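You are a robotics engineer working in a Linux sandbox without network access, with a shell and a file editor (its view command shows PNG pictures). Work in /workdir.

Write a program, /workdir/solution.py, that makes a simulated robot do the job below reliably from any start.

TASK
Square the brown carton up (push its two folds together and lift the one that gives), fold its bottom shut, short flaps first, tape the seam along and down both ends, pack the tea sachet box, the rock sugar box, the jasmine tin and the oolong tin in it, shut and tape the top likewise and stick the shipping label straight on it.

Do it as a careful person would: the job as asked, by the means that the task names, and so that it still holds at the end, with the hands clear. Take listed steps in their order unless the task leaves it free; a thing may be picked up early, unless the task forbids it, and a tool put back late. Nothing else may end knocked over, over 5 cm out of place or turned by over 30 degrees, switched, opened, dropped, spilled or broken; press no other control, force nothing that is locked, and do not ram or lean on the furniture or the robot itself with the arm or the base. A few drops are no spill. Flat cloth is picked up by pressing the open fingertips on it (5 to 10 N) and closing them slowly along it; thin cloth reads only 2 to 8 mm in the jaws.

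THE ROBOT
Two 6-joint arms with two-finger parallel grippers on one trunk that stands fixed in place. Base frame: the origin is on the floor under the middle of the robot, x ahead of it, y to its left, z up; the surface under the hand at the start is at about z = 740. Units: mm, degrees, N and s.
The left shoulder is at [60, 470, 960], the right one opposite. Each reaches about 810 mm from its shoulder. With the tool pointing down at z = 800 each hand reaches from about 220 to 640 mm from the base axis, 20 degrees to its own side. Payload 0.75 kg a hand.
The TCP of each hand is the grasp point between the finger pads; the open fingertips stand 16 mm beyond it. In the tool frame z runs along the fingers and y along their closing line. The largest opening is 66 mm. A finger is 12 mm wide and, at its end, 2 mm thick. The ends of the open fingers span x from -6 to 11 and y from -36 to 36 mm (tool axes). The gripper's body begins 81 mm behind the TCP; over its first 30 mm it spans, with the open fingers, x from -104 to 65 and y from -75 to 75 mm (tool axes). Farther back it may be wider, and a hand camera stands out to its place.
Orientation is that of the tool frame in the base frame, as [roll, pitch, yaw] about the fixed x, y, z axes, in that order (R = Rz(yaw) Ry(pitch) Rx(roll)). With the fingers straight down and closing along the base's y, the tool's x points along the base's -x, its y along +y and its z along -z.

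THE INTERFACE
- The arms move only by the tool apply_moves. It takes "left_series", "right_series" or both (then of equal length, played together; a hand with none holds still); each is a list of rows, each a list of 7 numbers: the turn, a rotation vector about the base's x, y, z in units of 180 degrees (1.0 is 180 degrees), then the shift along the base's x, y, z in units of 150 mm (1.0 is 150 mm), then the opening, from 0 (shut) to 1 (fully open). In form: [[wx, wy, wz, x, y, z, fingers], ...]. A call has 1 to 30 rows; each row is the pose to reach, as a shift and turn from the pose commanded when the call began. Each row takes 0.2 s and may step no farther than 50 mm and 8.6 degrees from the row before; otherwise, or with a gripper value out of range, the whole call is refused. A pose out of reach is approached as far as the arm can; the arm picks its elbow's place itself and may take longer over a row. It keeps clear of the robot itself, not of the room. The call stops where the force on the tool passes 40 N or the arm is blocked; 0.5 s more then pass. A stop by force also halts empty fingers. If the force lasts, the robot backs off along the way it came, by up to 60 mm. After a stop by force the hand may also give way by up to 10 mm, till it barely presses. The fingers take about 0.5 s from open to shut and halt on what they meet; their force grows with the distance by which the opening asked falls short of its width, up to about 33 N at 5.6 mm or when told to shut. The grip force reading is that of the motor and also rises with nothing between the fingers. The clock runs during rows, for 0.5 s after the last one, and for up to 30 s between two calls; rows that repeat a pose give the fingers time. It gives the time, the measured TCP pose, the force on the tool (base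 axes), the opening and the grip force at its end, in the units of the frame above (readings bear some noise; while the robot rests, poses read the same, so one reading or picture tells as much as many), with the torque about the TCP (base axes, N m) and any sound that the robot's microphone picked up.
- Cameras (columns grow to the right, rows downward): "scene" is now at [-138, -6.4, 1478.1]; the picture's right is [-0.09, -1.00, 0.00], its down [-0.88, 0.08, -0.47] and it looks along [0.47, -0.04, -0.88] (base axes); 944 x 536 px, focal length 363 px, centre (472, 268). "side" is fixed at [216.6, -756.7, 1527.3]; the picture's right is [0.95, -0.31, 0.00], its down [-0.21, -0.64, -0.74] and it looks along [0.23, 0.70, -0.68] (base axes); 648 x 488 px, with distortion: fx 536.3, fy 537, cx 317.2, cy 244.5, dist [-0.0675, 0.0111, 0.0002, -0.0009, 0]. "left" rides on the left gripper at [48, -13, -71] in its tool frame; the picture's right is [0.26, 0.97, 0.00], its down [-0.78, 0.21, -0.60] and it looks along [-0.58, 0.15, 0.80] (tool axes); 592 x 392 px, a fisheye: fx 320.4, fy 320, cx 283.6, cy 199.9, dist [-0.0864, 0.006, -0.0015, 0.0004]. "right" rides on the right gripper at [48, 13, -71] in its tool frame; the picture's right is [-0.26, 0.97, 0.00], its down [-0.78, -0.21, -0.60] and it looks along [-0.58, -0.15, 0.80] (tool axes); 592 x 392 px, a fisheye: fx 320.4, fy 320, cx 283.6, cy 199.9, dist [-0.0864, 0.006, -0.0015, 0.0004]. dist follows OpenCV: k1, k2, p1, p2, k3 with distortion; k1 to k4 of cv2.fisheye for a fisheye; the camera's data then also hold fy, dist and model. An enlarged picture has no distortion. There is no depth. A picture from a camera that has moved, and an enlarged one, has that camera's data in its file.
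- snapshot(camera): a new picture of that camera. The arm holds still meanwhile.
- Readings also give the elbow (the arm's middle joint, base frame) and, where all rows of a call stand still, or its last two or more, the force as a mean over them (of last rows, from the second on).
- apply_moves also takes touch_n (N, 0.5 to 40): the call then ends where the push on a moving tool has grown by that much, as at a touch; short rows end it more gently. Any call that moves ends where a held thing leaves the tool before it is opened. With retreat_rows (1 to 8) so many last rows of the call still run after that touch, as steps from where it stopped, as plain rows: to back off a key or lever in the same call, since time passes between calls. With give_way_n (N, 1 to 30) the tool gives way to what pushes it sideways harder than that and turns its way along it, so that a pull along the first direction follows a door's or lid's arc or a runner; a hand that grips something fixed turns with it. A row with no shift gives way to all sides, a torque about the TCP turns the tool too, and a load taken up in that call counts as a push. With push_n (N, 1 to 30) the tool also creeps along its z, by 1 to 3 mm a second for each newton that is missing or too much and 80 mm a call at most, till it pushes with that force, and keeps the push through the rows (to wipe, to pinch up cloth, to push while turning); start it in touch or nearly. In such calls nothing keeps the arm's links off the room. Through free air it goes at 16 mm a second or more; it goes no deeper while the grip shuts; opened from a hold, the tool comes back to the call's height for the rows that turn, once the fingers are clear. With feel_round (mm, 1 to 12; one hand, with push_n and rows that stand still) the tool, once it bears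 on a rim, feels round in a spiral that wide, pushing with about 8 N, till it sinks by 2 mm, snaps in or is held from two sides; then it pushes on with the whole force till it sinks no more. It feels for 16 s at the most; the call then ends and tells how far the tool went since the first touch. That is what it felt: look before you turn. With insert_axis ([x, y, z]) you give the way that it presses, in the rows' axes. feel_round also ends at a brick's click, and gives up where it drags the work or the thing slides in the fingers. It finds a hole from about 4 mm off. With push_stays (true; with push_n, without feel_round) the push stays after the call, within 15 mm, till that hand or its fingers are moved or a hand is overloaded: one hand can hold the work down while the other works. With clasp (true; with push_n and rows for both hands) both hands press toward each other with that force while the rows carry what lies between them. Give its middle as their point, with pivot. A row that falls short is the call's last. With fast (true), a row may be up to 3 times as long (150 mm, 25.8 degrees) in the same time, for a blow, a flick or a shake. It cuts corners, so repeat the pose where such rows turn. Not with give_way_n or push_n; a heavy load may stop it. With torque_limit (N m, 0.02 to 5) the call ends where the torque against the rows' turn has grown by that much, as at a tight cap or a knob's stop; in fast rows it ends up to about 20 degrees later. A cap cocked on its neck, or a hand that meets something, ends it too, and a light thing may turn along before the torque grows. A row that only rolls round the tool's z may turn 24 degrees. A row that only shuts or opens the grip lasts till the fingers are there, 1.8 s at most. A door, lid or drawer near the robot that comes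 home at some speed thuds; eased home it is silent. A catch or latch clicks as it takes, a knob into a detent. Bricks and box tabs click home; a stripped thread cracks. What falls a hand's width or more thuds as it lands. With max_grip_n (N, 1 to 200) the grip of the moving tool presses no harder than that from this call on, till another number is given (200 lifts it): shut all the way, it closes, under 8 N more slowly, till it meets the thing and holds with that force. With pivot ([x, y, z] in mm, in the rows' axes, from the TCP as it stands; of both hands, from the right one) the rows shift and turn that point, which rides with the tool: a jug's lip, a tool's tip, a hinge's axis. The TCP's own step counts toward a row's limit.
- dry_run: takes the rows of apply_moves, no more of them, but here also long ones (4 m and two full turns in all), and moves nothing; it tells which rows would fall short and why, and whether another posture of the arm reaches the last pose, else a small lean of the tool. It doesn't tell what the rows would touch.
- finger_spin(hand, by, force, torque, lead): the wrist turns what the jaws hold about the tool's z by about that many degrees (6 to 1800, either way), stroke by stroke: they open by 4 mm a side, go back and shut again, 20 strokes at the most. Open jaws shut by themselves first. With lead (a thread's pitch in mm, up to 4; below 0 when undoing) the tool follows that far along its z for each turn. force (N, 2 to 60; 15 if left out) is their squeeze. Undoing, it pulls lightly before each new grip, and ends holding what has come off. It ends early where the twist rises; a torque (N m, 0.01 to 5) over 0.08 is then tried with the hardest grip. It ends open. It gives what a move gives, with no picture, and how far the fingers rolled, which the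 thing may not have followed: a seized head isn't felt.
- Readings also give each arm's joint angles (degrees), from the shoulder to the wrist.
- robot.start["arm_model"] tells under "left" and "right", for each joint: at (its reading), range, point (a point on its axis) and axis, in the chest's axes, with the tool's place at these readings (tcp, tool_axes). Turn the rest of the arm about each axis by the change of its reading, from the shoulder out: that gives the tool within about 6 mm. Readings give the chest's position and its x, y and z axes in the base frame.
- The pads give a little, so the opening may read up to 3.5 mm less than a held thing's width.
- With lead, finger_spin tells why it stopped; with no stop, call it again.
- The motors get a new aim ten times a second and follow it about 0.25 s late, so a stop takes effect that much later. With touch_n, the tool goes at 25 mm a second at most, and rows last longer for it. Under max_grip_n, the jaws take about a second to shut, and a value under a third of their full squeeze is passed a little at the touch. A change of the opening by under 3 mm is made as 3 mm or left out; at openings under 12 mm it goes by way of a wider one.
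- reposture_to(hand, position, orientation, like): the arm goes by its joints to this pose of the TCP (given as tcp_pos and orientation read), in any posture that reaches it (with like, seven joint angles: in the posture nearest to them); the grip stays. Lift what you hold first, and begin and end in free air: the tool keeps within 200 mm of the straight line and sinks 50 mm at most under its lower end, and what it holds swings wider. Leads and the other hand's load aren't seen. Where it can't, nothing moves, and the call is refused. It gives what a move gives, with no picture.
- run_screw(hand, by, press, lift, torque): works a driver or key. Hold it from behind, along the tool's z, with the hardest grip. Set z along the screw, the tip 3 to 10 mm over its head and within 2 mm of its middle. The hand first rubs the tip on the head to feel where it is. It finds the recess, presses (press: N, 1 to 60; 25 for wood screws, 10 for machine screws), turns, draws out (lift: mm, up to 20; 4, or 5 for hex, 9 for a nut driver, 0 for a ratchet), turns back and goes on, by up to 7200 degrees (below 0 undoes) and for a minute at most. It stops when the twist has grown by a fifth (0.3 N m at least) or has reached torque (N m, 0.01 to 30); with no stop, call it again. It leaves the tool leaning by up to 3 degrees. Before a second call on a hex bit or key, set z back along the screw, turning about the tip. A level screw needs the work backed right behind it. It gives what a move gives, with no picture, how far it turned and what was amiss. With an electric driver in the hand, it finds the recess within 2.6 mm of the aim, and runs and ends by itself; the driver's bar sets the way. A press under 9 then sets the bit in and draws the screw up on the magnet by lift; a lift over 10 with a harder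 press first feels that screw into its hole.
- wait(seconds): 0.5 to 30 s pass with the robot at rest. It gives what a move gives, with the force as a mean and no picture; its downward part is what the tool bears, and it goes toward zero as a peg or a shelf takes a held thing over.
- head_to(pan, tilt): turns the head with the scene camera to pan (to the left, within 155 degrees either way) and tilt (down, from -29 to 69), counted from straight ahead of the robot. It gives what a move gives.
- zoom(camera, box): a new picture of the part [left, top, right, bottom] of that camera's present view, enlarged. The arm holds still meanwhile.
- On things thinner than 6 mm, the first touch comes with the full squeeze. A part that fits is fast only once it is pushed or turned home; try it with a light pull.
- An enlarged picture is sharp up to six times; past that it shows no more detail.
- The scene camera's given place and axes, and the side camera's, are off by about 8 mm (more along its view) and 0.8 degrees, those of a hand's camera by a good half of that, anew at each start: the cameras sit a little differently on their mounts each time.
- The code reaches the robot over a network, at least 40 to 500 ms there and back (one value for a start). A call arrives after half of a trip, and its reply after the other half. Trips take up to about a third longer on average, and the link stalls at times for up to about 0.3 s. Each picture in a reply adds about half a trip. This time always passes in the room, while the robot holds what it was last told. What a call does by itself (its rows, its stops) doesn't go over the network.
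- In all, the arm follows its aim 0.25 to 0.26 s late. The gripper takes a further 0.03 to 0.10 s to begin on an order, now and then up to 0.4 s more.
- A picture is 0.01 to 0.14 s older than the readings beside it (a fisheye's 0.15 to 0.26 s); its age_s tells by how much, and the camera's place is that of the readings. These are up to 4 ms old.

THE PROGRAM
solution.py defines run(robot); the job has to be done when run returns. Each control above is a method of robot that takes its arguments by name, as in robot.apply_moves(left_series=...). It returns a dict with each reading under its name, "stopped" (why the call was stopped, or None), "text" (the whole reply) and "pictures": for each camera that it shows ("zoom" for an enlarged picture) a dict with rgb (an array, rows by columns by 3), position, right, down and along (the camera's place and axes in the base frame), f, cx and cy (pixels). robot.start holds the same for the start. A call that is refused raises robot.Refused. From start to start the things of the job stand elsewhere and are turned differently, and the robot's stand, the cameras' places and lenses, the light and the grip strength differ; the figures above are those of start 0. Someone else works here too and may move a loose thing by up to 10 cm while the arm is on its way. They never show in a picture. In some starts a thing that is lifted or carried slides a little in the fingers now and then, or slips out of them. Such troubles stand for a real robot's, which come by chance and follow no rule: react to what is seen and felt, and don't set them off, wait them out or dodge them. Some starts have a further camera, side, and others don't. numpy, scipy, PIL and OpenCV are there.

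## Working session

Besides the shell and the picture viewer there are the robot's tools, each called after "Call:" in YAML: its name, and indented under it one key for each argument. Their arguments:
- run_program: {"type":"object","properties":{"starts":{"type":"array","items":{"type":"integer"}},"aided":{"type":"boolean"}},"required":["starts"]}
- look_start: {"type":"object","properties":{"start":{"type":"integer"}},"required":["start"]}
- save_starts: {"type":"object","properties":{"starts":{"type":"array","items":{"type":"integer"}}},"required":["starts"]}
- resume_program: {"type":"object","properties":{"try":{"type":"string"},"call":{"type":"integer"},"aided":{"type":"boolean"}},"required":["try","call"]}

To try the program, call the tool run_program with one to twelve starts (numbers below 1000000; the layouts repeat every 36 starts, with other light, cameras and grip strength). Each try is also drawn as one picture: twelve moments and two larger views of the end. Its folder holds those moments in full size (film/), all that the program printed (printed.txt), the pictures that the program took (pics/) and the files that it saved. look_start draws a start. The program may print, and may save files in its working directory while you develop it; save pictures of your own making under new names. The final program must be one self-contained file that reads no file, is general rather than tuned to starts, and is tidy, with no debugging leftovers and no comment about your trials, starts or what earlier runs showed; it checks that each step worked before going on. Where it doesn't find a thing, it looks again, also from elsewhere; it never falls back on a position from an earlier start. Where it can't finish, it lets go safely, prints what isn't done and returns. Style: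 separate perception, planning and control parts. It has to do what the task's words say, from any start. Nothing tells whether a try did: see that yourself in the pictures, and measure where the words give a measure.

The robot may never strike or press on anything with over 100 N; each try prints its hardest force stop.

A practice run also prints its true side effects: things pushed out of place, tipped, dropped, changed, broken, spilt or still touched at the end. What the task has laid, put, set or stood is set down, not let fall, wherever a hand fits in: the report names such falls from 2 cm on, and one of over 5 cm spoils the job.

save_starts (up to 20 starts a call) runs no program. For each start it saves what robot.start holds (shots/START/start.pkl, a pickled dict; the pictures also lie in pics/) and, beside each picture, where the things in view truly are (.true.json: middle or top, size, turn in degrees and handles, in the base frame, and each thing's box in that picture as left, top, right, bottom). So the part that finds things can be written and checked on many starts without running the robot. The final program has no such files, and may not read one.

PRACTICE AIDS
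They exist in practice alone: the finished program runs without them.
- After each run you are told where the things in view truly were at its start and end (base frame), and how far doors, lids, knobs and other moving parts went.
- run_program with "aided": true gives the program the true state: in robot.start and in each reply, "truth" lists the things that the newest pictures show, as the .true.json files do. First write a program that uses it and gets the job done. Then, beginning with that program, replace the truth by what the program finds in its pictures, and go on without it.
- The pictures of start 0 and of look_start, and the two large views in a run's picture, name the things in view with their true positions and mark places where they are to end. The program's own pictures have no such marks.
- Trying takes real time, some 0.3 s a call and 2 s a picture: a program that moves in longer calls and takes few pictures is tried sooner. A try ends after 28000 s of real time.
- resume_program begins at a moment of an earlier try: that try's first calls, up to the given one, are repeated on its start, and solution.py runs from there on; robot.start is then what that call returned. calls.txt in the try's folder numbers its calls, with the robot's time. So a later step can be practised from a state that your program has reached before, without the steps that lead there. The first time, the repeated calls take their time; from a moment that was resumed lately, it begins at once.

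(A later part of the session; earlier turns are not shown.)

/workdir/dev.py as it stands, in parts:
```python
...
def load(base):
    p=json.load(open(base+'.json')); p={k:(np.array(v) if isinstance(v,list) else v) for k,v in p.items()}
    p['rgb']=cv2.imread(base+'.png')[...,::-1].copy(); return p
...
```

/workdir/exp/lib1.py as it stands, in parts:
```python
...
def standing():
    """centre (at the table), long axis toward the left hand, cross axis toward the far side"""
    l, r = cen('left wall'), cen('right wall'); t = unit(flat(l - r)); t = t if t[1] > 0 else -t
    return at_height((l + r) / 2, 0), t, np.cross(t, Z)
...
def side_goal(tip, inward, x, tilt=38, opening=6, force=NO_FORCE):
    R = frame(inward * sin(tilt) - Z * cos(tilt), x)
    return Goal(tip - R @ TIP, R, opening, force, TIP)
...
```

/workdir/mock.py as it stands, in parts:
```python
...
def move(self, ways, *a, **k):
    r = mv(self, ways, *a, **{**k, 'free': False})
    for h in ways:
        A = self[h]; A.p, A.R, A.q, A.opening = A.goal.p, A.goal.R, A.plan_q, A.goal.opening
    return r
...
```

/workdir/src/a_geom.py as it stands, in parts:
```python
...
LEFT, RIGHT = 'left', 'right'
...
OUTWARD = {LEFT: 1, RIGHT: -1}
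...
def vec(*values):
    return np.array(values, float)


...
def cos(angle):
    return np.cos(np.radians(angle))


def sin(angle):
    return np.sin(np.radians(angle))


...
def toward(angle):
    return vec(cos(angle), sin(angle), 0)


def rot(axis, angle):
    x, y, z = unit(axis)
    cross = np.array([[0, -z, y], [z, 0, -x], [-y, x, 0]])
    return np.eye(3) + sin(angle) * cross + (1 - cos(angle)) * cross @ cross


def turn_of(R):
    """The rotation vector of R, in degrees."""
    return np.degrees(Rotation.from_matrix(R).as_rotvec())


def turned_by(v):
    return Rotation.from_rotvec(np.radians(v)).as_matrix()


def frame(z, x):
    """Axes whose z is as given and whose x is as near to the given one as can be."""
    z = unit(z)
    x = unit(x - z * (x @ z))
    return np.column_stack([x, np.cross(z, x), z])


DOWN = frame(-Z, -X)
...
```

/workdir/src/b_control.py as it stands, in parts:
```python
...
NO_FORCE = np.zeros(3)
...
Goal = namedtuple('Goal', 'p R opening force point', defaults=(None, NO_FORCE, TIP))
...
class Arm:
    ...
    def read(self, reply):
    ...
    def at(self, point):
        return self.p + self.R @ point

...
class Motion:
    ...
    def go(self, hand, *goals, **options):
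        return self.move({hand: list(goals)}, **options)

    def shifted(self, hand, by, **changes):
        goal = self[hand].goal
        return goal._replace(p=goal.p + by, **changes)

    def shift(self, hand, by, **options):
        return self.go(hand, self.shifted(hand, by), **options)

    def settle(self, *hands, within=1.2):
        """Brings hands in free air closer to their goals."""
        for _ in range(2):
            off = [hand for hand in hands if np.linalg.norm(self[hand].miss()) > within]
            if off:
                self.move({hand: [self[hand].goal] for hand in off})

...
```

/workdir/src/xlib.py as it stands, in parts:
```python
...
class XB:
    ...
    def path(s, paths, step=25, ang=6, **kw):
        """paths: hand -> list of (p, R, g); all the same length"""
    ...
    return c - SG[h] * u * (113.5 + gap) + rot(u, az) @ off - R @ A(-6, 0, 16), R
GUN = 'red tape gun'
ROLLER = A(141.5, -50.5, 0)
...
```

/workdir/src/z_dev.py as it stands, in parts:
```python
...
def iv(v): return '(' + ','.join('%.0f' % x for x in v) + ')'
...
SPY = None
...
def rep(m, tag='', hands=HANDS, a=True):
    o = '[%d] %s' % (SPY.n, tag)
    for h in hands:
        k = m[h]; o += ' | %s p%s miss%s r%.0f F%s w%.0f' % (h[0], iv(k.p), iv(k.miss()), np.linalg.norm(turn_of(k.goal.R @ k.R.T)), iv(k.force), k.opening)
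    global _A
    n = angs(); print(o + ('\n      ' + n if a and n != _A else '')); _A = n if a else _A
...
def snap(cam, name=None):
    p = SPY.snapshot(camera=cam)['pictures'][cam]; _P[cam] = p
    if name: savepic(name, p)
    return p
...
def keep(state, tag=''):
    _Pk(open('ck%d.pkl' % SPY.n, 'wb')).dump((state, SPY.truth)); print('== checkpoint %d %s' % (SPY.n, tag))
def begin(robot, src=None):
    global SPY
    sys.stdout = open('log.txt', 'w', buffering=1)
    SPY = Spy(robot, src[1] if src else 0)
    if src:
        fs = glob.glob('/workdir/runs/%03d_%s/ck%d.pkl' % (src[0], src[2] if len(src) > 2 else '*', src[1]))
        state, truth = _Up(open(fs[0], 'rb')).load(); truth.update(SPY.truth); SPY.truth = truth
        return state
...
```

```bash
cd /workdir && cat src/a_geom.py src/b_control.py src/z_dev.py
```

```text
"""Erects, packs, tapes and labels a carton with two arms.

The parts are: geometry and the arm's model, control, perception, planning, and the job's steps.
Lengths are in mm, angles in degrees and forces in N, all in the robot's base frame.
"""
from collections import namedtuple

import cv2
import numpy as np
from scipy import ndimage, optimize
from scipy.spatial.transform import Rotation


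# ======================================================================================
# Geometry and the arm's model
# ======================================================================================

X, Y, Z = np.eye(3)
LEFT, RIGHT = 'left', 'right'
HANDS = (LEFT, RIGHT)
OUTWARD = {LEFT: 1, RIGHT: -1}

TABLE = 740.0
PLATFORM_EDGE, PLATFORM_TOP = 165.0, 833.0

JOINT_LOW = np.array([-173, -102, 6, -173, -103, -173.0])
JOINT_HIGH = np.array([173, 68, 174, 173, 124, 173.0])
UPPER_ARM, FOREARM, HAND_LENGTH = np.array([60.0, 0, 300]), 300.0, 199.7
FULL_OPENING = 66.0
TIP = np.array([0, 0, 16.0])
TOE = np.array([-6, 0, 16.0])    # the fingertips' corner on their straight side
HEEL = np.array([6, 0, 16.0])    # and on their tapered side


class Trouble(Exception):
    """A step cannot be done."""


def vec(*values):
    return np.array(values, float)


def unit(v):
    return np.asarray(v, float) / np.linalg.norm(v)


def flat(v):
    return vec(v[0], v[1], 0)


def at_height(p, z):
    return vec(p[0], p[1], z)


def cos(angle):
    return np.cos(np.radians(angle))


def sin(angle):
    return np.sin(np.radians(angle))


def atan2(y, x):
    return np.degrees(np.arctan2(y, x))


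def wrap(angle, period=360):
    return (angle + period / 2) % period - period / 2


def heading(v):
    return atan2(v[1], v[0])


def toward(angle):
    return vec(cos(angle), sin(angle), 0)


def rot(axis, angle):
    x, y, z = unit(axis)
    cross = np.array([[0, -z, y], [z, 0, -x], [-y, x, 0]])
    return np.eye(3) + sin(angle) * cross + (1 - cos(angle)) * cross @ cross


def turn_of(R):
    """The rotation vector of R, in degrees."""
    return np.degrees(Rotation.from_matrix(R).as_rotvec())


def turned_by(v):
    return Rotation.from_rotvec(np.radians(v)).as_matrix()


def frame(z, x):
    """Axes whose z is as given and whose x is as near to the given one as can be."""
    z = unit(z)
    x = unit(x - z * (x @ z))
    return np.column_stack([x, np.cross(z, x), z])


DOWN = frame(-Z, -X)
WRIST_TO_TOOL = frame(X, -Z)


def shoulder(hand):
    return vec(60, 470 * OUTWARD[hand], 960)


def arm_chain(hand, q):
    """For joint angles q: a point on each joint's axis, the axes, and the tool's position and axes."""
    s = -OUTWARD[hand]
    waist = rot(Z, s * q[0])
    elbow = shoulder(hand) + waist @ rot(Y, q[1]) @ UPPER_ARM
    forearm = waist @ rot(Y, q[1] + q[2] - 90)
    wrist = elbow + forearm[:, 0] * FOREARM
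    bent = forearm @ rot(X, s * q[3]) @ rot(Y, q[4])
    R = bent @ rot(X, s * q[5]) @ WRIST_TO_TOOL
    points = np.array([shoulder(hand), shoulder(hand), elbow, wrist, wrist, wrist])
    axes = np.array([s * Z, waist[:, 1], waist[:, 1], s * forearm[:, 0], bent[:, 1], s * bent[:, 0]])
    return points, axes, wrist + R[:, 2] * HAND_LENGTH, R


def postures(hand, p, R):
    """All joint angles within range that put the tool at this pose."""
    s = -OUTWARD[hand]
    w = p - R[:, 2] * HAND_LENGTH - shoulder(hand)
    out, span, upper = np.hypot(w[0], w[1]), np.linalg.norm(w), np.linalg.norm(UPPER_ARM)
    if not 80 < span < upper + FOREARM - 2:
        return []
    lean = atan2(out, w[2]) - np.degrees(np.arccos((upper ** 2 + span ** 2 - FOREARM ** 2) / (2 * upper * span)))
    lift = lean - atan2(UPPER_ARM[0], UPPER_ARM[2])
    pitch = atan2(upper * cos(lean) - w[2], out - upper * sin(lean))
    M = (rot(Z, heading(w)) @ rot(Y, pitch)).T @ R @ WRIST_TO_TOOL.T
    bend = np.degrees(np.arccos(np.clip(M[0, 0], -1, 1)))
    twist, roll = atan2(M[1, 0], -M[2, 0]), atan2(M[0, 1], M[0, 2])
    arm = (s * heading(w), lift, pitch + 90 - lift)
    both = (vec(*arm, s * twist, bend, s * roll), vec(*arm, s * wrap(twist + 180), -bend, s * wrap(roll + 180)))
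    return [q for q in both if (q >= JOINT_LOW).all() and (q <= JOINT_HIGH).all()]


def next_posture(hand, p, R, q, jump=40):
    """The posture for this pose that follows on from q, or None."""
    near = [n for n in postures(hand, p, R) if np.abs(n - q).max() < jump]
    return min(near, key=lambda n: np.abs(n - q).max()) if near else None


# ======================================================================================
# Control
# ======================================================================================

FRICTION_LAG = np.array([0.18, 0.22, 0.13, 0.18, 0.25, 0.23])  # degrees that an unloaded joint trails by
STIFFNESS = np.array([2.7, 2.6, 3.0, 1.27, 1.3, 0.6])         # N m per degree
NO_FORCE = np.zeros(3)

# A tool pose, the opening in mm, and a force for the tool to exert at a point given in its own axes.
Goal = namedtuple('Goal', 'p R opening force point', defaults=(None, NO_FORCE, TIP))


class Unreachable(Trouble):
    pass


def joint_lead(hand, q, play, force, point):
    """How far the joints' aim must lead q to make up for friction and sag and to exert the force."""
    points, axes, p, R = arm_chain(hand, q)
    out = np.cross(axes[1], Z)
    upper, fore = (points[2] - points[1]) @ out / 300, (points[3] - points[2]) @ out / 300
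    droop = axes @ np.cross(R[:, 2], -Z)
    sag = vec(0, upper + 0.7 * fore + 0.15 * droop[1], 0.45 * fore + 0.1 * droop[2], 0.45 * droop[3],
              0.25 * droop[4], 0)
    torque = np.sum(axes * np.cross(p + R @ point - points, force), axis=1) / 1000
    flex = torque / STIFFNESS
    return (FRICTION_LAG + 0.72 * np.abs(sag - 0.3 * flex)) * play - 1.05 * sag + flex


def between(a, b, share):
    R = turned_by(turn_of(b.R @ a.R.T) * share) @ a.R
    mix = [u + (v - u) * share for u, v in ((a.p, b.p), (a.opening, b.opening), (a.force, b.force))]
    return Goal(mix[0], R, mix[1], mix[2], b.point)


def cut(last, ways, step, turn):
    """Cuts the hands' ways, which are played together and follow on from their last goals, into short steps."""
    fine = {hand: [] for hand in ways}
    for goals in zip(*ways.values()):
        goals = {hand: goal if goal.opening is not None else goal._replace(opening=last[hand].opening)
                 for hand, goal in zip(ways, goals)}
        count = max(max(np.linalg.norm(goal.p - last[hand].p) / step,
                        np.linalg.norm(turn_of(goal.R @ last[hand].R.T)) / turn,
                        np.linalg.norm(goal.force - last[hand].force) / 5, 1) for hand, goal in goals.items())
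        count = int(np.ceil(count - 1e-6))
        for hand, goal in goals.items():
            fine[hand] += [between(last[hand], goal, (k + 1) / count) for k in range(count)]
        last = goals
    return fine


class Arm:
    """What is wanted of one arm, what it was told, and what it reads."""

    def __init__(self, hand, reply):
        self.hand = hand
        self.read(reply)
        self.goal = Goal(self.p, self.R, self.opening)
        self.trim = np.zeros(3), np.eye(3)
        self.plan_q, self.play = self.q, np.zeros(6)
        self.sent = self.aim(self.goal, self.q, self.play)

    def read(self, reply):
        self.p = vec(*reply[self.hand + '_tcp_pos'])
        self.R = Rotation.from_euler('xyz', reply[self.hand + '_orientation'], degrees=True).as_matrix()
        q = np.delete(reply[self.hand + '_joint angles'], 2)
        exact = next_posture(self.hand, self.p, self.R, q, jump=3)
        self.q = q if exact is None else exact
        self.force = vec(*reply[self.hand + '_contact_force'])
        self.opening = float(reply[self.hand + '_gripper_width'])

    def at(self, point):
        return self.p + self.R @ point

    def miss(self, point=TIP):
        """From where a point of the tool is to where it is wanted."""
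        return self.goal.p + self.goal.R @ point - self.at(point)

    def aim(self, goal, q, play):
        p, R = arm_chain(self.hand, q + joint_lead(self.hand, q, play, goal.force, goal.point))[2:]
        return p + self.trim[0], R @ self.trim[1]

    def plan(self, goals):
        """For each goal of a finely cut way: the goal, its posture, the joints' play and the pose to ask for."""
        q, play, rows = self.plan_q, self.play, []
        for goal in goals:
            new = next_posture(self.hand, goal.p, goal.R, q)
            if new is None:
                raise Unreachable(f'the {self.hand} arm cannot reach {np.round(goal.p)}')
            q, play = new, np.clip(play + (new - q) / 0.1, -1, 1)
            rows.append((goal, q, play, self.aim(goal, q, play)))
        return rows

    def learn(self):
        """In free air, what the tool misses its goal by is added to all further aims."""
        self.trim = self.trim[0] + self.goal.p - self.p, self.trim[1] @ self.R.T @ self.goal.R
        self.plan_q = self.q

    def stay(self):
        """Takes the place where the tool stands for its goal."""
        self.goal = self.goal._replace(p=self.p, R=self.R, force=NO_FORCE)
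        self.plan_q = self.q


class Motion:
    """Moves the arms along straight ways, making up for their soft joints."""

    def __init__(self, robot):
        self.robot = robot
        self.arms = {hand: Arm(hand, robot.start) for hand in HANDS}

    def __getitem__(self, hand):
        return self.arms[hand]

    def call(self, name, **arguments):
        reply = getattr(self.robot, name)(**arguments)
        if 'left_tcp_pos' in reply:
            for arm in self.arms.values():
                arm.read(reply)
        return reply

    def cut(self, ways, step, turn):
        return cut({hand: self[hand].goal for hand in ways}, ways, step, turn)

    def reaches(self, ways):
        try:
            for hand, goals in self.cut(ways, 28, 5.5).items():
                self[hand].plan(goals)
        except Unreachable:
            return False
        return True

    def move(self, ways, step=28, turn=5.5, free=True, **options):
        """Plays the hands' ways (lists of goals). Returns why the robot stopped early, or None.

        free says that the hands end in free air, so that what they miss by can be learned from.
        """
        plans = {hand: self[hand].plan(goals) for hand, goals in self.cut(ways, step, turn).items()}
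        count = len(next(iter(plans.values())))
        for first in range(0, count, 24):
            part = {hand: rows[first:first + 24] for hand, rows in plans.items()}
            reply = self.call('apply_moves', **self.series(part), **options)
            for hand, rows in part.items():
                arm = self[hand]
                arm.goal, arm.plan_q, arm.play, arm.sent = rows[-1]
                if reply['stopped']:
                    arm.stay()
                    arm.sent = arm.p, arm.R
            if reply['stopped']:
                return reply['stopped']
        if free:
            for hand in ways:
                self[hand].learn()
        return None

    def series(self, part):
        """The rows for apply_moves; an overlong step is halved for all hands."""
        rows = {}
        for hand, plan in part.items():
            p0, R0 = self[hand].sent
            rows[hand] = np.array([[0] * 6 + [self[hand].goal.opening]]
                                  + [[*turn_of(R @ R0.T), *(p - p0), goal.opening] for goal, _, _, (p, R) in plan])
        steps = np.max([np.maximum(np.linalg.norm(np.diff(r[:, :3], axis=0), axis=1) / 8.3,
                                   np.linalg.norm(np.diff(r[:, 3:6], axis=0), axis=1) / 48) for r in rows.values()], 0)
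        times = np.concatenate([k + np.arange(1, int(s) + 2) / (int(s) + 1) for k, s in enumerate(steps)])
        scale = [180] * 3 + [150] * 3 + [FULL_OPENING]
        series = {}
        for hand, r in rows.items():
            r = np.column_stack([np.interp(times, np.arange(len(r)), column) for column in r.T]) / scale
            r[:, 6] = np.clip(r[:, 6], 0, 1)
            series[hand + '_series'] = r.tolist()
        return series

    def posture_for(self, hand, goals):
        """The posture to begin this way in so that it can be followed to its end, and the room that it leaves."""
        fine = [goals[0]] + cut({hand: goals[0]._replace(opening=0)}, {hand: goals[1:]}, 28, 5.5)[hand]
        options = []
        for first in postures(hand, goals[0].p, goals[0].R):
            q, room = first, 180
            for goal in fine:
                q = next_posture(hand, goal.p, goal.R, q)
                if q is None:
                    break
                room = min(room, (q - JOINT_LOW).min(), (JOINT_HIGH - q).min(), abs(q[4]))
            else:
                options.append((min(room, 12) - 10 * (first[4] * self[hand].q[4] < 0), room, first))
        if not options:
            raise Unreachable(f'the {hand} arm cannot follow its way from {np.round(goals[0].p)}')
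        return max(options, key=lambda option: option[0])[:0:-1]

    def swing(self, ways):
        """Brings the hands, joint by joint, to where these ways begin, in postures that suit the whole ways."""
        ends = {hand: self.posture_for(hand, goals)[0] for hand, goals in ways.items()}
        count = int(max(np.abs(ends[hand] - self[hand].plan_q) @ vec(.35, .35, .3, .15, .2, .18) for hand in ways)) + 1
        fine = {}
        for hand, q in ends.items():
            goal = ways[hand][0]
            fine[hand] = [Goal(*arm_chain(hand, step)[2:], goal.opening, point=goal.point)
                          for step in np.linspace(self[hand].plan_q, q, count + 1)[1:]]
        stopped = self.move(fine, step=40, turn=7.5)
        for hand, q in ends.items():
            if np.abs(self[hand].q - q).max() > 30:
                print('branch differs', hand, self[hand].q, q)
        return stopped

    def go(self, hand, *goals, **options):
        return self.move({hand: list(goals)}, **options)

    def shifted(self, hand, by, **changes):
        goal = self[hand].goal
        return goal._replace(p=goal.p + by, **changes)

    def shift(self, hand, by, **options):
        return self.go(hand, self.shifted(hand, by), **options)

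    def settle(self, *hands, within=1.2):
        """Brings hands in free air closer to their goals."""
        for _ in range(2):
            off = [hand for hand in hands if np.linalg.norm(self[hand].miss()) > within]
            if off:
                self.move({hand: [self[hand].goal] for hand in off})

    def grip(self, hand, opening, **options):
        return self.go(hand, self[hand].goal._replace(opening=opening), free=False, **options)

    def feel(self, hand, direction, reach, lag=2.5, step=3.0, point=TIP):
        """Goes on in short steps till the tool is held back by lag. Says whether it was."""
        start = self[hand].miss(point) @ direction
        for _ in range(int(np.ceil(reach / step))):
            if self.shift(hand, direction * step, free=False):
                return True
            if self[hand].miss(point) @ direction - max(min(start, 1.0), -1.0) > lag:
                return True
        return False


# ---------------------------------------------------------------- dev harness
import sys, pickle, glob, json, os
np.set_printoptions(precision=1, suppress=True, linewidth=200)
def iv(v): return '(' + ','.join('%.0f' % x for x in v) + ')'
class Spy:
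    """wraps the robot: counts calls, keeps the truth"""
    def __init__(s, robot, n=0):
        s.r = robot; s.start = robot.start; s.Refused = robot.Refused; s.n = n; s.last = robot.start; s.truth = {}; s.fresh = set(); s.seen = set(); s.note(robot.start)
    def note(s, r):
        if 'truth' in r:
            s.fresh = {t['name'] for t in r['truth']}; s.truth.update({t['name']: t for t in r['truth']})
    def __getattr__(s, name):
        def f(**kw):
            r = getattr(s.r, name)(**kw); s.n += 1; s.last = r; s.note(r)
            for l in r.get('text', '').split('\n'):
                if l.strip() and not 'joints allow' in l and not l.startswith(('time_s', 'left_', 'right_', 'chest', 'head pan', 'stopped in', 'truth')) and name in ('apply_moves', 'wait') and l[:40] not in s.seen: print('   !! [%d]' % s.n, l[:230]); s.seen.add(l[:40] if 'reach' not in l and 'ound' not in l else '')
            if r.get('stopped'): print('   !! [%d] STOP' % s.n, str(r['stopped'])[:150])
            return r
        return f
SPY = None
def angs():
    T = SPY.truth
    s = ' '.join(sorted(''.join(w[0] for w in n.split()[2:]).upper() + ':%.0f' % t['now'] for n, t in T.items() if 'now' in t and n in SPY.fresh))
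    if 'brown carton' in SPY.fresh: t = T['brown carton']; s += ' %s y%.0f t%.0f' % (iv(t['centre']), t['yaw'], t['tilt'])
    return s
def cen(n): return vec(*SPY.truth[('brown carton ' + n).strip()]['centre'])
def rep(m, tag='', hands=HANDS, a=True):
    o = '[%d] %s' % (SPY.n, tag)
    for h in hands:
        k = m[h]; o += ' | %s p%s miss%s r%.0f F%s w%.0f' % (h[0], iv(k.p), iv(k.miss()), np.linalg.norm(turn_of(k.goal.R @ k.R.T)), iv(k.force), k.opening)
    global _A
    n = angs(); print(o + ('\n      ' + n if a and n != _A else '')); _A = n if a else _A
_A = ''
def savepic(name, p):
    cv2.imwrite(name + '.png', p['rgb'][..., ::-1])
    json.dump({k: (v.tolist() if hasattr(v, 'tolist') else v) for k, v in p.items() if k != 'rgb'}, open(name + '.json', 'w'))
_P = {}
def snap(cam, name=None):
    p = SPY.snapshot(camera=cam)['pictures'][cam]; _P[cam] = p
    if name: savepic(name, p)
    return p
def look(cam, P, half, name):
    pic = _P.get(cam) or snap(cam); d = P - pic['position']; z = d @ pic['along']
    c = vec(pic['cx'], pic['cy']) + pic['f'] * vec(d @ pic['right'], d @ pic['down']) / z; r = pic['f'] * half / z; H, W = pic['rgb'].shape[:2]
    p = SPY.zoom(camera=cam, box=[int(v) for v in (max(0, c[0] - r), max(0, c[1] - r), min(W, c[0] + r), min(H, c[1] + r))])['pictures']['zoom']
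    savepic(name, p); return p
class _Pk(pickle.Pickler):
    def persistent_id(s, o):
        if isinstance(o, Spy): return ('spy',)
        if isinstance(o, type) and globals().get(o.__name__) is o and o.__module__ == __name__: return ('cls', o.__name__)
    def reducer_override(s, o):
        c = type(o)
        if globals().get(c.__name__) is c and c.__module__ == __name__ and not isinstance(o, Spy):
            if isinstance(o, tuple): return c, tuple(o)
            return object.__new__, (c,), o.__dict__
        return NotImplemented
class _Up(pickle.Unpickler):
    def persistent_load(s, i): return SPY if i[0] == 'spy' else globals()[i[1]]
def keep(state, tag=''):
    _Pk(open('ck%d.pkl' % SPY.n, 'wb')).dump((state, SPY.truth)); print('== checkpoint %d %s' % (SPY.n, tag))
def begin(robot, src=None):
    global SPY
    sys.stdout = open('log.txt', 'w', buffering=1)
    SPY = Spy(robot, src[1] if src else 0)
    if src:
        fs = glob.glob('/workdir/runs/%03d_%s/ck%d.pkl' % (src[0], src[2] if len(src) > 2 else '*', src[1]))
        state, truth = _Up(open(fs[0], 'rb')).load(); truth.update(SPY.truth); SPY.truth = truth
        return state
MOCK = False
```

```bash
cd /workdir && cat exp/lib1.py exp/f7.py; cat bld.sh last.sh
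```

```text
Pose = namedtuple('Pose', 'p R')
def clasp_goals(box, axis, half, spot, lean, cone=40, gap=0, force=0, opening=56):
    """axis, spot, lean in the carton's axes; axis points to the left hand"""
    out = {}
    for h in HANDS:
        n, r = box.R @ axis * OUTWARD[h], box.R @ lean
        R = frame(-(n * cos(cone) + r * sin(cone)), r)
        out[h] = Goal(box.p + box.R @ spot + n * (half + gap) - R @ HEEL, R, opening, -n * force, HEEL)
    return out
def ways(gs): return {h: [g[h] for g in gs] for h in HANDS}
def tween(a, b, n):
    v = turn_of(b.R @ a.R.T)
    return [Pose(a.p + (b.p - a.p) * f, turned_by(v * f) @ a.R) for f in np.arange(1, n + 1) / n]
def carry(m, box, axis, half, spot, lean, path, cone=40, F=8):
    def G(b, **kw): return clasp_goals(b, axis, half, spot, lean, cone, **kw)
    up = Pose(box.p + Z * 110, box.R); end = path[-1][-1]
    away = G(Pose(end.p + Z * 50, end.R), gap=50)
    m.swing(ways([G(up, gap=45), G(box, gap=30), G(box)] + [G(p) for P in path for p in P] + [away]))
    m.move(ways([G(box, gap=30)])); rep(m, 'pre')
    m.move(ways([G(box, gap=8)]), step=10)
    m.move(ways([G(box, gap=0), G(box, force=F)]), step=4, free=False); rep(m, 'clasp')
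    for P in path:
        m.move(ways([G(p, force=F) for p in P]), step=14, turn=4, free=False); rep(m, 'carry')
    m.move(ways([G(end, gap=0), G(end, gap=30)]), step=6); rep(m, 'let go')
    m.move(ways([away]))
def bottom_up(c, beta):
    t = vec(-cos(beta), sin(beta), 0)
    return Pose(at_height(c, TABLE + 126), frame(-Z, t))
def park(m):
    m.move({h: [Goal(vec(300, 360 * OUTWARD[h], 1020), DOWN)] for h in HANDS})
def show():
    for n, t in SPY.truth.items():
        if 'carton' in n and 'centre' in t and n in SPY.fresh and ('wall' in n or 'inside' in n or n == 'brown carton'): print('   ', n[13:], iv(t['centre']), iv(100 * vec(*t['axis'])) if 'axis' in t else '')
def pinch_goals(box, a=32, yp=0, d=28, opening=50, end=-1):
    return {h: Goal(box.p + box.R @ vec(110 * OUTWARD[h], yp, end * (125 - d)), box.R @ frame(-end * Z * cos(a) - Y * sin(a), -Y), opening) for h in HANDS}
def backed(gs, by): return {h: g._replace(p=g.p - g.R[:, 2] * by) for h, g in gs.items()}
def raised(gs, by): return {h: g._replace(p=g.p + Z * by) for h, g in gs.items()}
def pinch_carry(m, box, path, **kw):
    def G(b, o): return pinch_goals(b, opening=o, **kw)
    end = path[-1][-1]; pre = G(Pose(box.p - box.R[:, 2] * 68 + Z * 8, box.R), 50); away = raised(G(end, 40), 48)
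    m.move(ways([raised(pre, 130), raised(pre, 70)]))
    m.move(ways([pre])); rep(m, 'pre')
    m.move(ways([G(box, 50)]), step=12); rep(m, 'in')
    m.move(ways([G(box, 12), G(box, 0), G(box, 0)]), free=False); rep(m, 'pinch')
    for P in path:
        m.move(ways([G(p, 0) for p in P]), step=16, turn=4.5, free=False); rep(m, 'carry')
    m.move(ways([G(end, 15), G(end, 40), G(end, 40)]), free=False); rep(m, 'let go')
    m.move(ways([away]), step=14)

def rolled(a, b, h0, h1, n=10, clear=10):
    out = []
    for k, p in enumerate(tween(a, b, n)):
        th = 90 * (k + 1) / n
        out.append(Pose(at_height(p.p, TABLE + clear + h0 * cos(th) + h1 * sin(th)), p.R))
    return out

def tube():
    l, r = cen('left wall'), cen('right wall'); u = unit(flat(l - r))
    return Pose((l + r) / 2, frame(np.cross(u, Z), u))
def standing():
    """centre (at the table), long axis toward the left hand, cross axis toward the far side"""
    l, r = cen('left wall'), cen('right wall'); t = unit(flat(l - r)); t = t if t[1] > 0 else -t
    return at_height((l + r) / 2, 0), t, np.cross(t, Z)
def push_goal(tip, inward, tilt=20, opening=30, point=TIP, force=NO_FORCE):
    R = frame(inward * sin(tilt) - Z * cos(tilt), inward)
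    return Goal(tip - R @ point, R, opening, force, point)
def turn_box(m, h, c, t, c2, beta, H):
    t2 = vec(-cos(beta), sin(beta), 0); dy = wrap(heading(t2) - heading(t))
    def G(f, z, o):
        tt = rot(Z, dy * f) @ t; n = np.cross(tt, Z) * OUTWARD[h]
        return Goal(c + (c2 - c) * f + n * 76.5 + Z * (H + 52 + z), frame(-Z, tt * OUTWARD[h]), o)
    m.go(h, G(0, 70, 40)); m.go(h, G(0, 0, 40), step=12); m.go(h, G(0, 0, 12), G(0, 0, 0), G(0, 0, 0), free=False); rep(m, 'pinch', [h])
    m.go(h, *[G(f, 3, 0) for f in np.linspace(0, 1, 8)], G(1, 0, 0), step=12, turn=4, free=False); rep(m, 'turned', [h])
    m.go(h, G(1, 0, 30), G(1, 0, 30), G(1, 60, 30), step=12)
def side_goal(tip, inward, x, tilt=38, opening=6, force=NO_FORCE):
    R = frame(inward * sin(tilt) - Z * cos(tilt), x)
    return Goal(tip - R @ TIP, R, opening, force, TIP)
def short_goals(c, t, n, H, i, z, F=NO_FORCE, lean=25, out=10, side=28):
    gs = {}
    for h in HANDS:
        o = t * OUTWARD[h]; R = frame(-Z + n * np.tan(np.radians(lean)) - o * np.tan(np.radians(out)), -n)
        R = frame(R[:, 2], np.cross(t, R[:, 2]))
        gs[h] = Goal(c + o * (111 - i) + n * side + Z * (H + z) - R @ TIP, R, 6, o * F[0] + Z * F[2], TIP)
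    return gs
def run(robot):
    m = begin(robot, (49, 132)); snap('scene')
    c, t, n = standing(); H = 913
    def G(i, z, F=NO_FORCE): return short_goals(c, t, n, H, i, z, F, out=8)
    m.move(ways([G(10, 150), G(34, 40)])); rep(m, 'pre')
    for k in range(2):
        m.move(ways([G(36, 0), G(32, -25), G(24, -36), G(14, -38)]), step=8, free=False); rep(m, 'deep')
        m.move(ways([G(36, -20), G(40, 20)]), step=12); rep(m, 'up', ())
    m.move(ways([G(30, 130)])); snap('scene')
    c, t, n = standing(); H = 917
    def G(th, r=58, tilt=38, off=0): return {h: side_goal(c + n * OUTWARD[h] * (77 - r * sin(th) + off * cos(th)) + Z * (H + r * cos(th) + off * sin(th)), -n * OUTWARD[h], t, tilt) for h in HANDS}
    m.move({h: [m.shifted(h, n * OUTWARD[h] * 90)] for h in HANDS})
    m.move(ways([raised(G(0, off=40), 50), G(0, off=25)])); rep(m, 'pre')
    for th in (15, 30, 45, 60, 75, 90, 100):
        m.move(ways([G(th, off=4)]), step=8, free=False); rep(m, '%d' % th)
        if np.linalg.norm(m[LEFT].miss() - m[RIGHT].miss()) > 40: return
    snap('side', 'a1'); keep(m)
#!/bin/bash
# usage: bld.sh [exp/file.py] -> solution.py from src/[a-y]_*.py (+ dev harness + experiment)
if [ -n "$1" ]; then cat src/[a-y]_*.py src/z_dev.py "$@" > solution.py; else cat src/[a-y]_*.py > solution.py; fi; python3 -m py_compile solution.py
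#!/bin/bash
ls -d /workdir/runs/* | sort | tail -1
```

```bash
cd /workdir && cat exp/e26.py; cat exp/f1.py exp/f3.py exp/f5.py; ls runs | tail -5; ls runs/050_start31 runs/050_start31/film | head -50; cat mock.py | head -60
```

```text
def run(robot):
    quiet()
    b = XB(robot)
    b.head(0, 52); b.snap('scene')
    def gun(): return [v for k, v in b.truth.get(GUN, {}).items() if k in ('centre', 'yaw', 'tilt')]
    def S(t): b.rep(t, ['right']); print('    ', gun(), 'pred', iv(b.pose('right')[0] + b.pose('right')[1] @ c), b.last['right_moment'], 'roller', iv(roller()), [n for n in b.truth if 'tape' in n and n != GUN])
    t = b.truth[GUN]; Rg = rot(Z, t['yaw']); c0 = A(*t['centre'])
    p = c0 + Rg @ A(-46, -17.8, -2); R = Rg @ DOWN
    b.path({'right': [(p + Z * 90, R, 0.75)], 'left': [(A(330, 30, 800), frame(-Z, x=-Y), 0.3)]}); settle(b, {'right': (p + Z * 50, R)})
    b.by('left', (0, 0, -45), step=10); b.rep('hold', ['left'])
    b.by('right', (0, 0, -50), step=10); settle(b, {'right': (p, R)}, n=1); b.rep('at', ['right'])
    b.go('right', g=0)
    p, R = b.pose('right'); G = R.T @ Rg; c = R.T @ (A(*b.truth[GUN]['centre']) - p); rl = c + G @ ROLLER; print(c, rvec(G @ DOWN))
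    def roller(): p, R = b.pose('right'); return p + R @ rl
    S('shut')
    nose = c + G @ A(141.5, -50.5, -29); N0 = p + R @ nose
    v = rvec(gunR(75) @ Rg.T); P = []
    for f in np.linspace(0.1, 1, 10):
        Rf = rmat(v * f) @ Rg; ti = np.degrees(np.arccos(Rf[2, 2]))
        N = N0 + A(-60, 0, 0) * min(1, f * 2.5) + Z * (12 * np.sin(np.radians(ti)) + max(0, ti - 66) * 2)
        P.append((N - Rf @ G.T @ nose, Rf @ G.T, 0))
    for i in (0, 3, 6):
        b.path({'right': P[i:i + 3 + (i == 6)]}, step=15); S(i)
    def tg(P, al): R = gunR(al) @ G.T; return P - R @ rl, R, None
    b.by('right', Z * 60)
    P = A(455, -150, 800)
    b.path({'right': [tg(P + Z * 40, 60)]}); b.path({'right': [tg(P, 60)]}); S('above')
    b.look('scene', P + Z * 80, 160, 'a0'); b.snap('right', 'a3')
    def mv(P, al, **kw): b.path({'right': [tg(P, al)]}, **kw)
    for z in (780, 770, 764, 758, 752): P[2] = z; mv(P, 60, step=4); S(z)
    for i in range(4): P[0] -= 30; mv(P, 60, step=6); S(P[0])
    b.look('scene', P, 150, 'a1'); b.look('side', P, 150, 'a2')
def press_goal(hand, tip, u, tilt, point=TOE, force=NO_FORCE):
    s = OUTWARD[hand]
    R = rot(np.cross(u, Z), -s * tilt) @ frame(-Z, s * u)
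    return Goal(tip - R @ point, R, 6.6, force, point)
def W(): return 180 - SPY.truth['brown carton back wall']['now']
def folds():
    c = vec(*SPY.truth['brown carton back wall']['pivot']); d = vec(*SPY.truth['brown carton left wall']['pivot']); u = unit(flat(d - c))
    return at_height(c + u * 370, TABLE), at_height(c, TABLE), u
def run(robot):
    begin(robot); m = Motion(SPY)
    SPY.head_to(pan=0, tilt=52); snap('scene')
    a, c, u = folds(); ends = {LEFT: a, RIGHT: c}
    m.move({h: [press_goal(h, ends[h] + u * OUTWARD[h] * 14 + Z * 40, u, 18)] for h in HANDS})
    m.move({h: [m.shifted(h, -Z * 25)] for h in HANDS}); rep(m, 'low')
    zt = {}
    for h in HANDS:
        m.feel(h, -Z, 25); zt[h] = m[h].at(TOE)[2]; rep(m, 'touch', [h], 0)
    print(zt)
    def dz(): return '%.1f %.1f' % tuple(m[h].at(TOE)[2] - zt[h] for h in HANDS)
    for hr in (6.5, 7.5, 5.5, 6.5):
        a, c, u = folds(); tip = {LEFT: at_height(a + u * 10, zt[LEFT]), RIGHT: at_height(c - u * 10, zt[RIGHT] + hr)}
        down = {LEFT: -Z * 4, RIGHT: NO_FORCE}
        m.move({h: [press_goal(h, tip[h] + Z * 12, u, 18)] for h in HANDS}); print('up', dz())
        m.move({h: [press_goal(h, tip[h], u, 18, force=down[h])] for h in HANDS}, step=4, free=False); print('level', dz())
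        for k in range(4):
            m.move({h: [m.shifted(h, -u * OUTWARD[h] * 4)] for h in HANDS}, free=False); print(' meet', dz(), '%.1f' % ((m[LEFT].at(TOE) - m[RIGHT].at(TOE)) @ u))
        tip = {h: tip[h] + u * (u @ (m[h].at(TOE) - tip[h])) for h in HANDS}
        for F in (10, 20, 28):
            m.move({h: [press_goal(h, tip[h], u, 18, force=-u * OUTWARD[h] * F + down[h])] for h in HANDS}, free=False); rep(m, '%d %s' % (F, dz()), a=0)
        B = tip[RIGHT] + u * 150
        def arc(th): return B + 150 * (-u * cos(th) + Z * sin(th))
        m.go(RIGHT, press_goal(RIGHT, arc(16), u, 18, force=u * 26), step=6, free=False); rep(m, 'lift', a=0); print(W(), (m[LEFT].at(TOE) - m[RIGHT].at(TOE)) @ u)
        if W() > 6: break
        m.move({RIGHT: [press_goal(RIGHT, arc(2), u, 18, force=u * 10)], LEFT: [m[LEFT].goal._replace(force=-u * 10)]}, step=8, free=False)
        m.move({h: [press_goal(h, tip[h] + u * OUTWARD[h] * 12 + Z * 3, u, 18)] for h in HANDS})
    else: return
    keep(m)
    H0 = m[LEFT].at(HEEL) + Z * 2
    for th, shift, tl, F in ((24, 0, 18, 20), (32, 10, 18, 13), (45, 30, 22, 10), (58, 50, 34, 9), (70, 55, 42, 7), (80, 55, 42, 6)):
        d = unit(u * 370 - (arc(th) - tip[RIGHT]))
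        m.move({LEFT: [press_goal(LEFT, H0 - u * (shift + 12 * (cos(18) - cos(tl))), u, tl, HEEL, -u * F * (d @ u) - Z)],
                RIGHT: [press_goal(RIGHT, arc(th) - u * shift, u, 18, force=d * F)]}, step=8, free=False); rep(m, '%d W%d' % (th, W()), a=0)
    m.go(RIGHT, press_goal(RIGHT, arc(90) - u * 55, u, 18, force=-Z * 11 + u * 2), step=8, free=False); rep(m, 90)
    m.go(LEFT, m.shifted(LEFT, u * 50 + Z * 5, force=NO_FORCE), step=6); m.shift(LEFT, Z * 150 + u * 20); rep(m, 'left off')
    if W() < 60: return
    for th in (105, 120, 135, 147):
        n = unit(B - arc(th))
        m.go(RIGHT, press_goal(RIGHT, arc(th) - u * 55, u, 18, force=n * 7 - Z * 4), step=8, free=False); rep(m, '%d W%d' % (th, W()), [RIGHT], 0)
    for th in (130, 115, 100, 85):
        m.go(RIGHT, press_goal(RIGHT, arc(th) - u * 55 + Z * (147 - th) * 0.15, u, 18), step=8, free=False); rep(m, '%d W%d' % (th, W()), [RIGHT], 0)
    m.shift(RIGHT, Z * 60); snap('scene', 's1'); rep(m, 'end'); keep(m)
def run(robot):
    m = begin(robot, (38, 77)); snap('scene')
    m.go(LEFT, m.shifted(LEFT, Z * 80), Goal(vec(300, 250, 1020), DOWN, 50))
    R = rot(X, 25) @ DOWN; R = frame(R[:, 2], -Y)
    m.go(RIGHT, Goal(vec(376, -290, 985), R, 60), Goal(vec(376, -275, 790), R, 60)); m.go(RIGHT, Goal(vec(376, -275, 770), R, 60), Goal(vec(376, -165, 770), R, 60), step=12)
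    m.go(RIGHT, Goal(vec(376, -200, 790), R, 60), Goal(vec(376, -220, 1000), R, 60)); snap('scene'); rep(m, 'shoved')
    box = tube()
    end = bottom_up(vec(290, 0, 0), 90)
    a = Pose(vec(377, -30, 830), box.R)
    pinch_carry(m, box, [[Pose(box.p + Z * 12, box.R), a], rolled(a, end, 78, 126), [Pose(end.p - Z * 1, end.R)]], a=44, yp=20, d=22)
    snap('side', 'a0'); m.move({h: [m.shifted(h, Y * OUTWARD[h] * 120)] for h in HANDS}); park(m); snap('scene', 'a1'); rep(m, 'parked'); show(); keep(m)
def run(robot):
    m = begin(robot, (45, 97)); snap('scene')
    c, t, n = standing(); H = 913
    def G(i, z, F=NO_FORCE): return short_goals(c, t, n, H, i, z, F)
    m.move(ways([G(-45, 110), G(-35, 55)])); rep(m, 'pre')
    m.move(ways([G(0, 55), G(25, 50), G(42, 30), G(42, 5)]), step=8, free=False); rep(m, 'shut')
    for i, z in ((40, -15), (36, -30), (34, -42), (30, -52)):
        m.move(ways([G(i, z)]), step=8, free=False); rep(m, '%d %d' % (i, z))
    snap('side', 'a0')
    m.move(ways([G(38, -10), G(40, 40)]), step=12); rep(m, 'up', ())
    SPY.wait(seconds=5); rep(m, 'wait', ())
    for T in (3, 10, 20):
        m.move(ways([G(42, 5), G(36, -30), G(30, -52)]), step=8, free=False); SPY.wait(seconds=T); rep(m, 'held %d' % T)
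        m.move(ways([G(38, -10), G(40, 40)]), step=12); rep(m, 'up', ())
        SPY.wait(seconds=10); rep(m, 'wait', ())
    keep(m)
046_start31
047_start31
048_start31
049_start31
050_start31
runs/050_start31:
a1.json
a1.png
calls.txt
ck150.pkl
film
film.png
log.txt
pics
printed.txt
solution.py

runs/050_start31/film:
00_230s.png
01_243s.png
02_243s.png
03_259s.png
04_270s.png
05_270s.png
06_270s.png
07_270s.png
08_285s.png
09_287s.png
10_287s.png
11_301s.png
"""kinematic dry run of solution.py: python3 mock.py [start]  (catches planning errors / crashes)"""
import sys, os, glob, pickle, runpy, re, numpy as np
from scipy.spatial.transform import Rotation
os.chdir('/workdir/tmp'); os.makedirs('mock', exist_ok=True); os.chdir('mock')
src = open('/workdir/solution.py').read().replace("sys.stdout = open('log.txt', 'w', buffering=1)", "pass")
G = {'__name__': '<run_path>'}; exec(compile(src, 'solution.py', 'exec'), G)
st = pickle.load(open('/workdir/shots/%s/start.pkl' % (sys.argv[1] if len(sys.argv) > 1 else 31), 'rb'))
class Refused(Exception): pass
class Robot:
    Refused = Refused; start = st
    def __init__(s): s.cur = None; s.calls = 0; s.rows = 0
    def init(s):
        if s.cur is None:
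            fr = sys._getframe()
            while fr and not ('self' in fr.f_locals and type(fr.f_locals['self']).__name__ == 'Motion'): fr = fr.f_back
            if fr: s.m = fr.f_locals['self']; s.cur = True
    def reply(s):
        r = {k: v for k, v in st.items() if k not in ('truth',)}; r['stopped'] = None; r['text'] = ''
        r['pictures'] = {c: st['pictures']['scene'] for c in ('scene', 'side', 'left', 'right', 'zoom')}
        for k in list(r):
            if k.startswith(('left_', 'right_')): del r[k]
        return r
    def __getattr__(s, name):
        def f(**kw):
            s.calls += 1
            for h in ('left', 'right'):
                if h + '_series' in kw: assert len(kw[h + '_series']) <= 30
            s.rows += max([len(v) for k, v in kw.items() if k.endswith('_series')] or [0])
            return s.reply()
        return f
M = G['Motion']; mv = M.move
def move(self, ways, *a, **k):
    r = mv(self, ways, *a, **{**k, 'free': False})
    for h in ways:
        A = self[h]; A.p, A.R, A.q, A.opening = A.goal.p, A.goal.R, A.plan_q, A.goal.opening
    return r
M.move = move
G['rep'] = lambda m, tag='', *a, **k: print('  mock', tag, *[(h[0], np.round(m[h].q)) for h in ('left', 'right')]) if '-v' in sys.argv else None
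G['savepic'] = lambda *a: None; G['look'] = lambda *a: None
G['MOCK'] = True; r = Robot(); G['run'](r); print('mock ok: calls', r.calls, 'rows', r.rows)
```

View /workdir/runs/050_start31/a1.png

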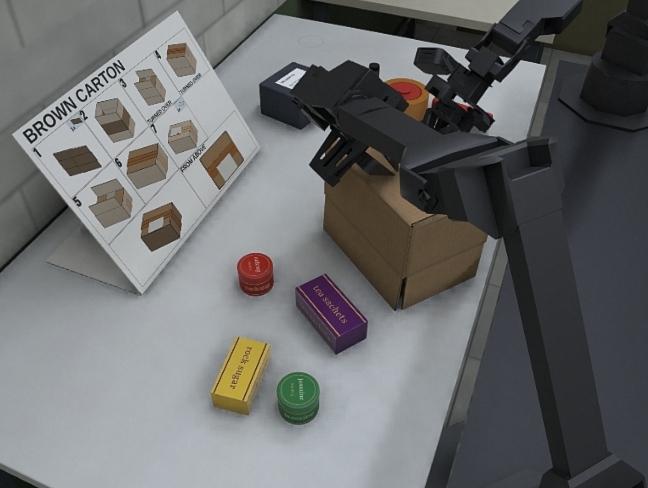

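```bash
cd /workdir && cat >> exp/lib1.py <<'EOF'

GUN = 'red tape gun'
GRIP = vec(-46, -17.8, -2)
def in_tool(p): return DOWN.T @ (vec(*p) - GRIP)
ROLLER = in_tool((141.5, -50.5, 0)); NOSE = in_tool((141.5, -50.5, -29))
def gun_axes(t, g):
    x = -(t * cos(g) + Z * sin(g)); z = np.cross(Z, t)
    return np.column_stack([x, np.cross(z, x), z]) @ DOWN
def gun_goal(P, t, g, force=NO_FORCE):
    R = gun_axes(t, g); return Goal(P - R @ ROLLER, R, 0, force, ROLLER)
def gun_state(m):
    t = SPY.truth[GUN]; k = m[RIGHT]
    return 'gun%s y%.0f t%.0f in tool %s roller%s %s' % (iv(t['centre']), t['yaw'], t['tilt'], iv(k.R.T @ (vec(*t['centre']) - k.p)), iv(k.at(ROLLER)), [n for n in SPY.fresh if 'tape' in n and n != GUN])
def take_gun(m, t, g=75):
    T = SPY.truth[GUN]; Rg = rot(Z, T['yaw']); c0 = vec(*T['centre']); p = c0 + Rg @ GRIP; R = Rg @ DOWN
    m.go(RIGHT, Goal(p + Z * 200, R, 50), Goal(p + Z * 50, R, 50)); m.settle(RIGHT)
    m.go(RIGHT, Goal(p, R, 50), step=10); m.settle(RIGHT); m.go(RIGHT, Goal(p, R, 25), Goal(p, R, 0), Goal(p, R, 0), free=False); rep(m, 'gun shut', [RIGHT], 0)
    N0 = p + R @ NOSE; t0 = -Rg[:, 0]; v = turn_of(gun_axes(t0, g) @ R.T); P = []
    for f in np.linspace(0.1, 1, 10):
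        Rf = turned_by(v * f) @ R; ti = np.degrees(np.arccos(-Rf[2, 2]))
        N = N0 + t0 * 60 * min(1, f * 2.5) + Z * (12 * sin(ti) + max(0, ti - 66) * 2)
        P.append(Goal(N - Rf @ NOSE, Rf, 0))
    m.go(RIGHT, *P, step=15, free=False); m.shift(RIGHT, Z * 40); rep(m, 'gun up', [RIGHT], 0)
EOF
cat > exp/f8.py <<'EOF'
def run(robot):
    m = begin(robot, (50, 150))
    c, t, n = vec(352, 1, 0), toward(143), toward(53); H = 919
    def S(h, s, lat, tilt, F, o=6): return side_goal(c + t * s + n * lat + Z * H, -n * OUTWARD[h], t, tilt, o, -Z * F)
    m.move({LEFT: [S(LEFT, 0, 20, 38, 8), S(LEFT, 80, 20, 38, 8)], RIGHT: [S(RIGHT, 0, -20, 38, 8), S(RIGHT, -70, -20, 38, 8)]}, step=10, free=False); rep(m, 'slid')
    def A(tilt, lean, o, F):
        R = frame(-n * sin(tilt) - (Z * cos(lean) + t * sin(lean)) * cos(tilt), t)
        far = vec(0, np.sign(R[:, 1] @ n) * o / 2, 16)
        return Goal(c + t * 80 + n * 20 + Z * H - R @ far, R, o, -Z * F)
    m.go(LEFT, A(20, 20, 40, 8), A(0, 25, 40, 22), step=10, turn=3, free=False); rep(m, 'astride')
    m.go(RIGHT, m.shifted(RIGHT, Z * 20, force=NO_FORCE), m.shifted(RIGHT, Z * 110 - Y * 130, force=NO_FORCE)); snap('scene'); rep(m, 'right off')
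    m.go(RIGHT, Goal(vec(330, -300, 1050), DOWN, 50)); snap('scene'); rep(m); snap('side', 'a0')
    take_gun(m, t); snap('scene'); print(gun_state(m))
    c, t, n = standing()
    P = c - t * (113.5 + 12 + 40) + Z * (H - 55)
    m.go(RIGHT, gun_goal(P - t * 30, t, 120)); m.go(RIGHT, gun_goal(P, t, 165)); m.settle(RIGHT); snap('scene', 'a1'); rep(m, 'at wall'); print(gun_state(m)); snap('side', 'a2'); snap('right', 'a3'); keep(m)
EOF
./bld.sh exp/lib1.py exp/f8.py && python3 mock.py 31 -v
```

```text
  mock slid ('l', array([ 43.,  22.,  94.,  42.,  67., -12.])) ('r', array([ 50.,  15., 104.,   4.,  23.,  84.]))
  mock astride ('l', array([ 67.,  13., 102., -17.,  45.,  40.])) ('r', array([ 50.,  15., 104.,   4.,  23.,  84.]))
  mock right off ('l', array([ 67.,  13., 102., -17.,  45.,  40.])) ('r', array([ 35.,  -8., 111.,  17.,  42.,  63.]))
  mock  ('l', array([ 67.,  13., 102., -17.,  45.,  40.])) ('r', array([ 32.,  -8., 101.,  -0.,  87.,  32.]))
  mock gun shut ('l', array([ 67.,  13., 102., -17.,  45.,  40.])) ('r', array([  9.,  21., 126.,   0.,  33.,  20.]))
  mock gun up ('l', array([ 67.,  13., 102., -17.,  45.,  40.])) ('r', array([-31.,  28.,  96.,  79., 106.,  40.]))
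gun(431,-411,769) y-11 t0 in tool (-235,-130,78) roller(496,-505,840) []
  mock at wall ('l', array([ 67.,  13., 102., -17.,  45.,  40.])) ('r', array([ 12.,  50.,  89., 131.,  60., 105.]))
gun(431,-411,769) y-11 t0 in tool (-70,97,-282) roller(485,-99,864) []
== checkpoint 169 
mock ok: calls 19 rows 118
```

```bash
cd /workdir && sed -i 's/gun_goal(P - t \* 30, t, 120)); m.go(RIGHT, gun_goal(P, t, 165))/gun_goal(P - t * 30 + Z * 30, t, 110)); m.go(RIGHT, gun_goal(P, t, 135))/' exp/f8.py && ./bld.sh exp/lib1.py exp/f8.py && python3 mock.py 31 && python3 - <<'EOF'
import pickle
st=pickle.load(open('/workdir/shots/31/start.pkl','rb'))
import sys; sys.path.insert(0,'/workdir/tmp')
print(open('/workdir/tmp/lay.py').read()[:600])
EOF
```

```text
gun(431,-411,769) y-11 t0 in tool (-235,-130,78) roller(496,-505,840) []
gun(431,-411,769) y-11 t0 in tool (-151,138,-282) roller(485,-99,864) []
== checkpoint 169 
mock ok: calls 19 rows 115
import sys; sys.path.insert(0,'/workdir'); from dev import *
import glob, pickle
def things(s):
    T={}
    for f in glob.glob(f'/workdir/shots/{s}/pics/*.true.json'):
        for t in json.load(open(f))['things']: T.setdefault(t['name'],t)
    return T
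if __name__=='__main__':
    S=0.2; W,H=280,150; ims=[]
    def px(x,y): return (int(W/2-y*S),int(H-(x-100)*S))
    for s in range(36):
        T=things(s); im=np.full((H,W,3),255,np.uint8)
        cv2.rectangle(im,px(100,600),px(165,-600),(90,90,90),-1); cv2.line(im,px(100,0),px(850,0),(200,200,200)); cv2.line(im,px(400,700),px(400,-700),(200
```

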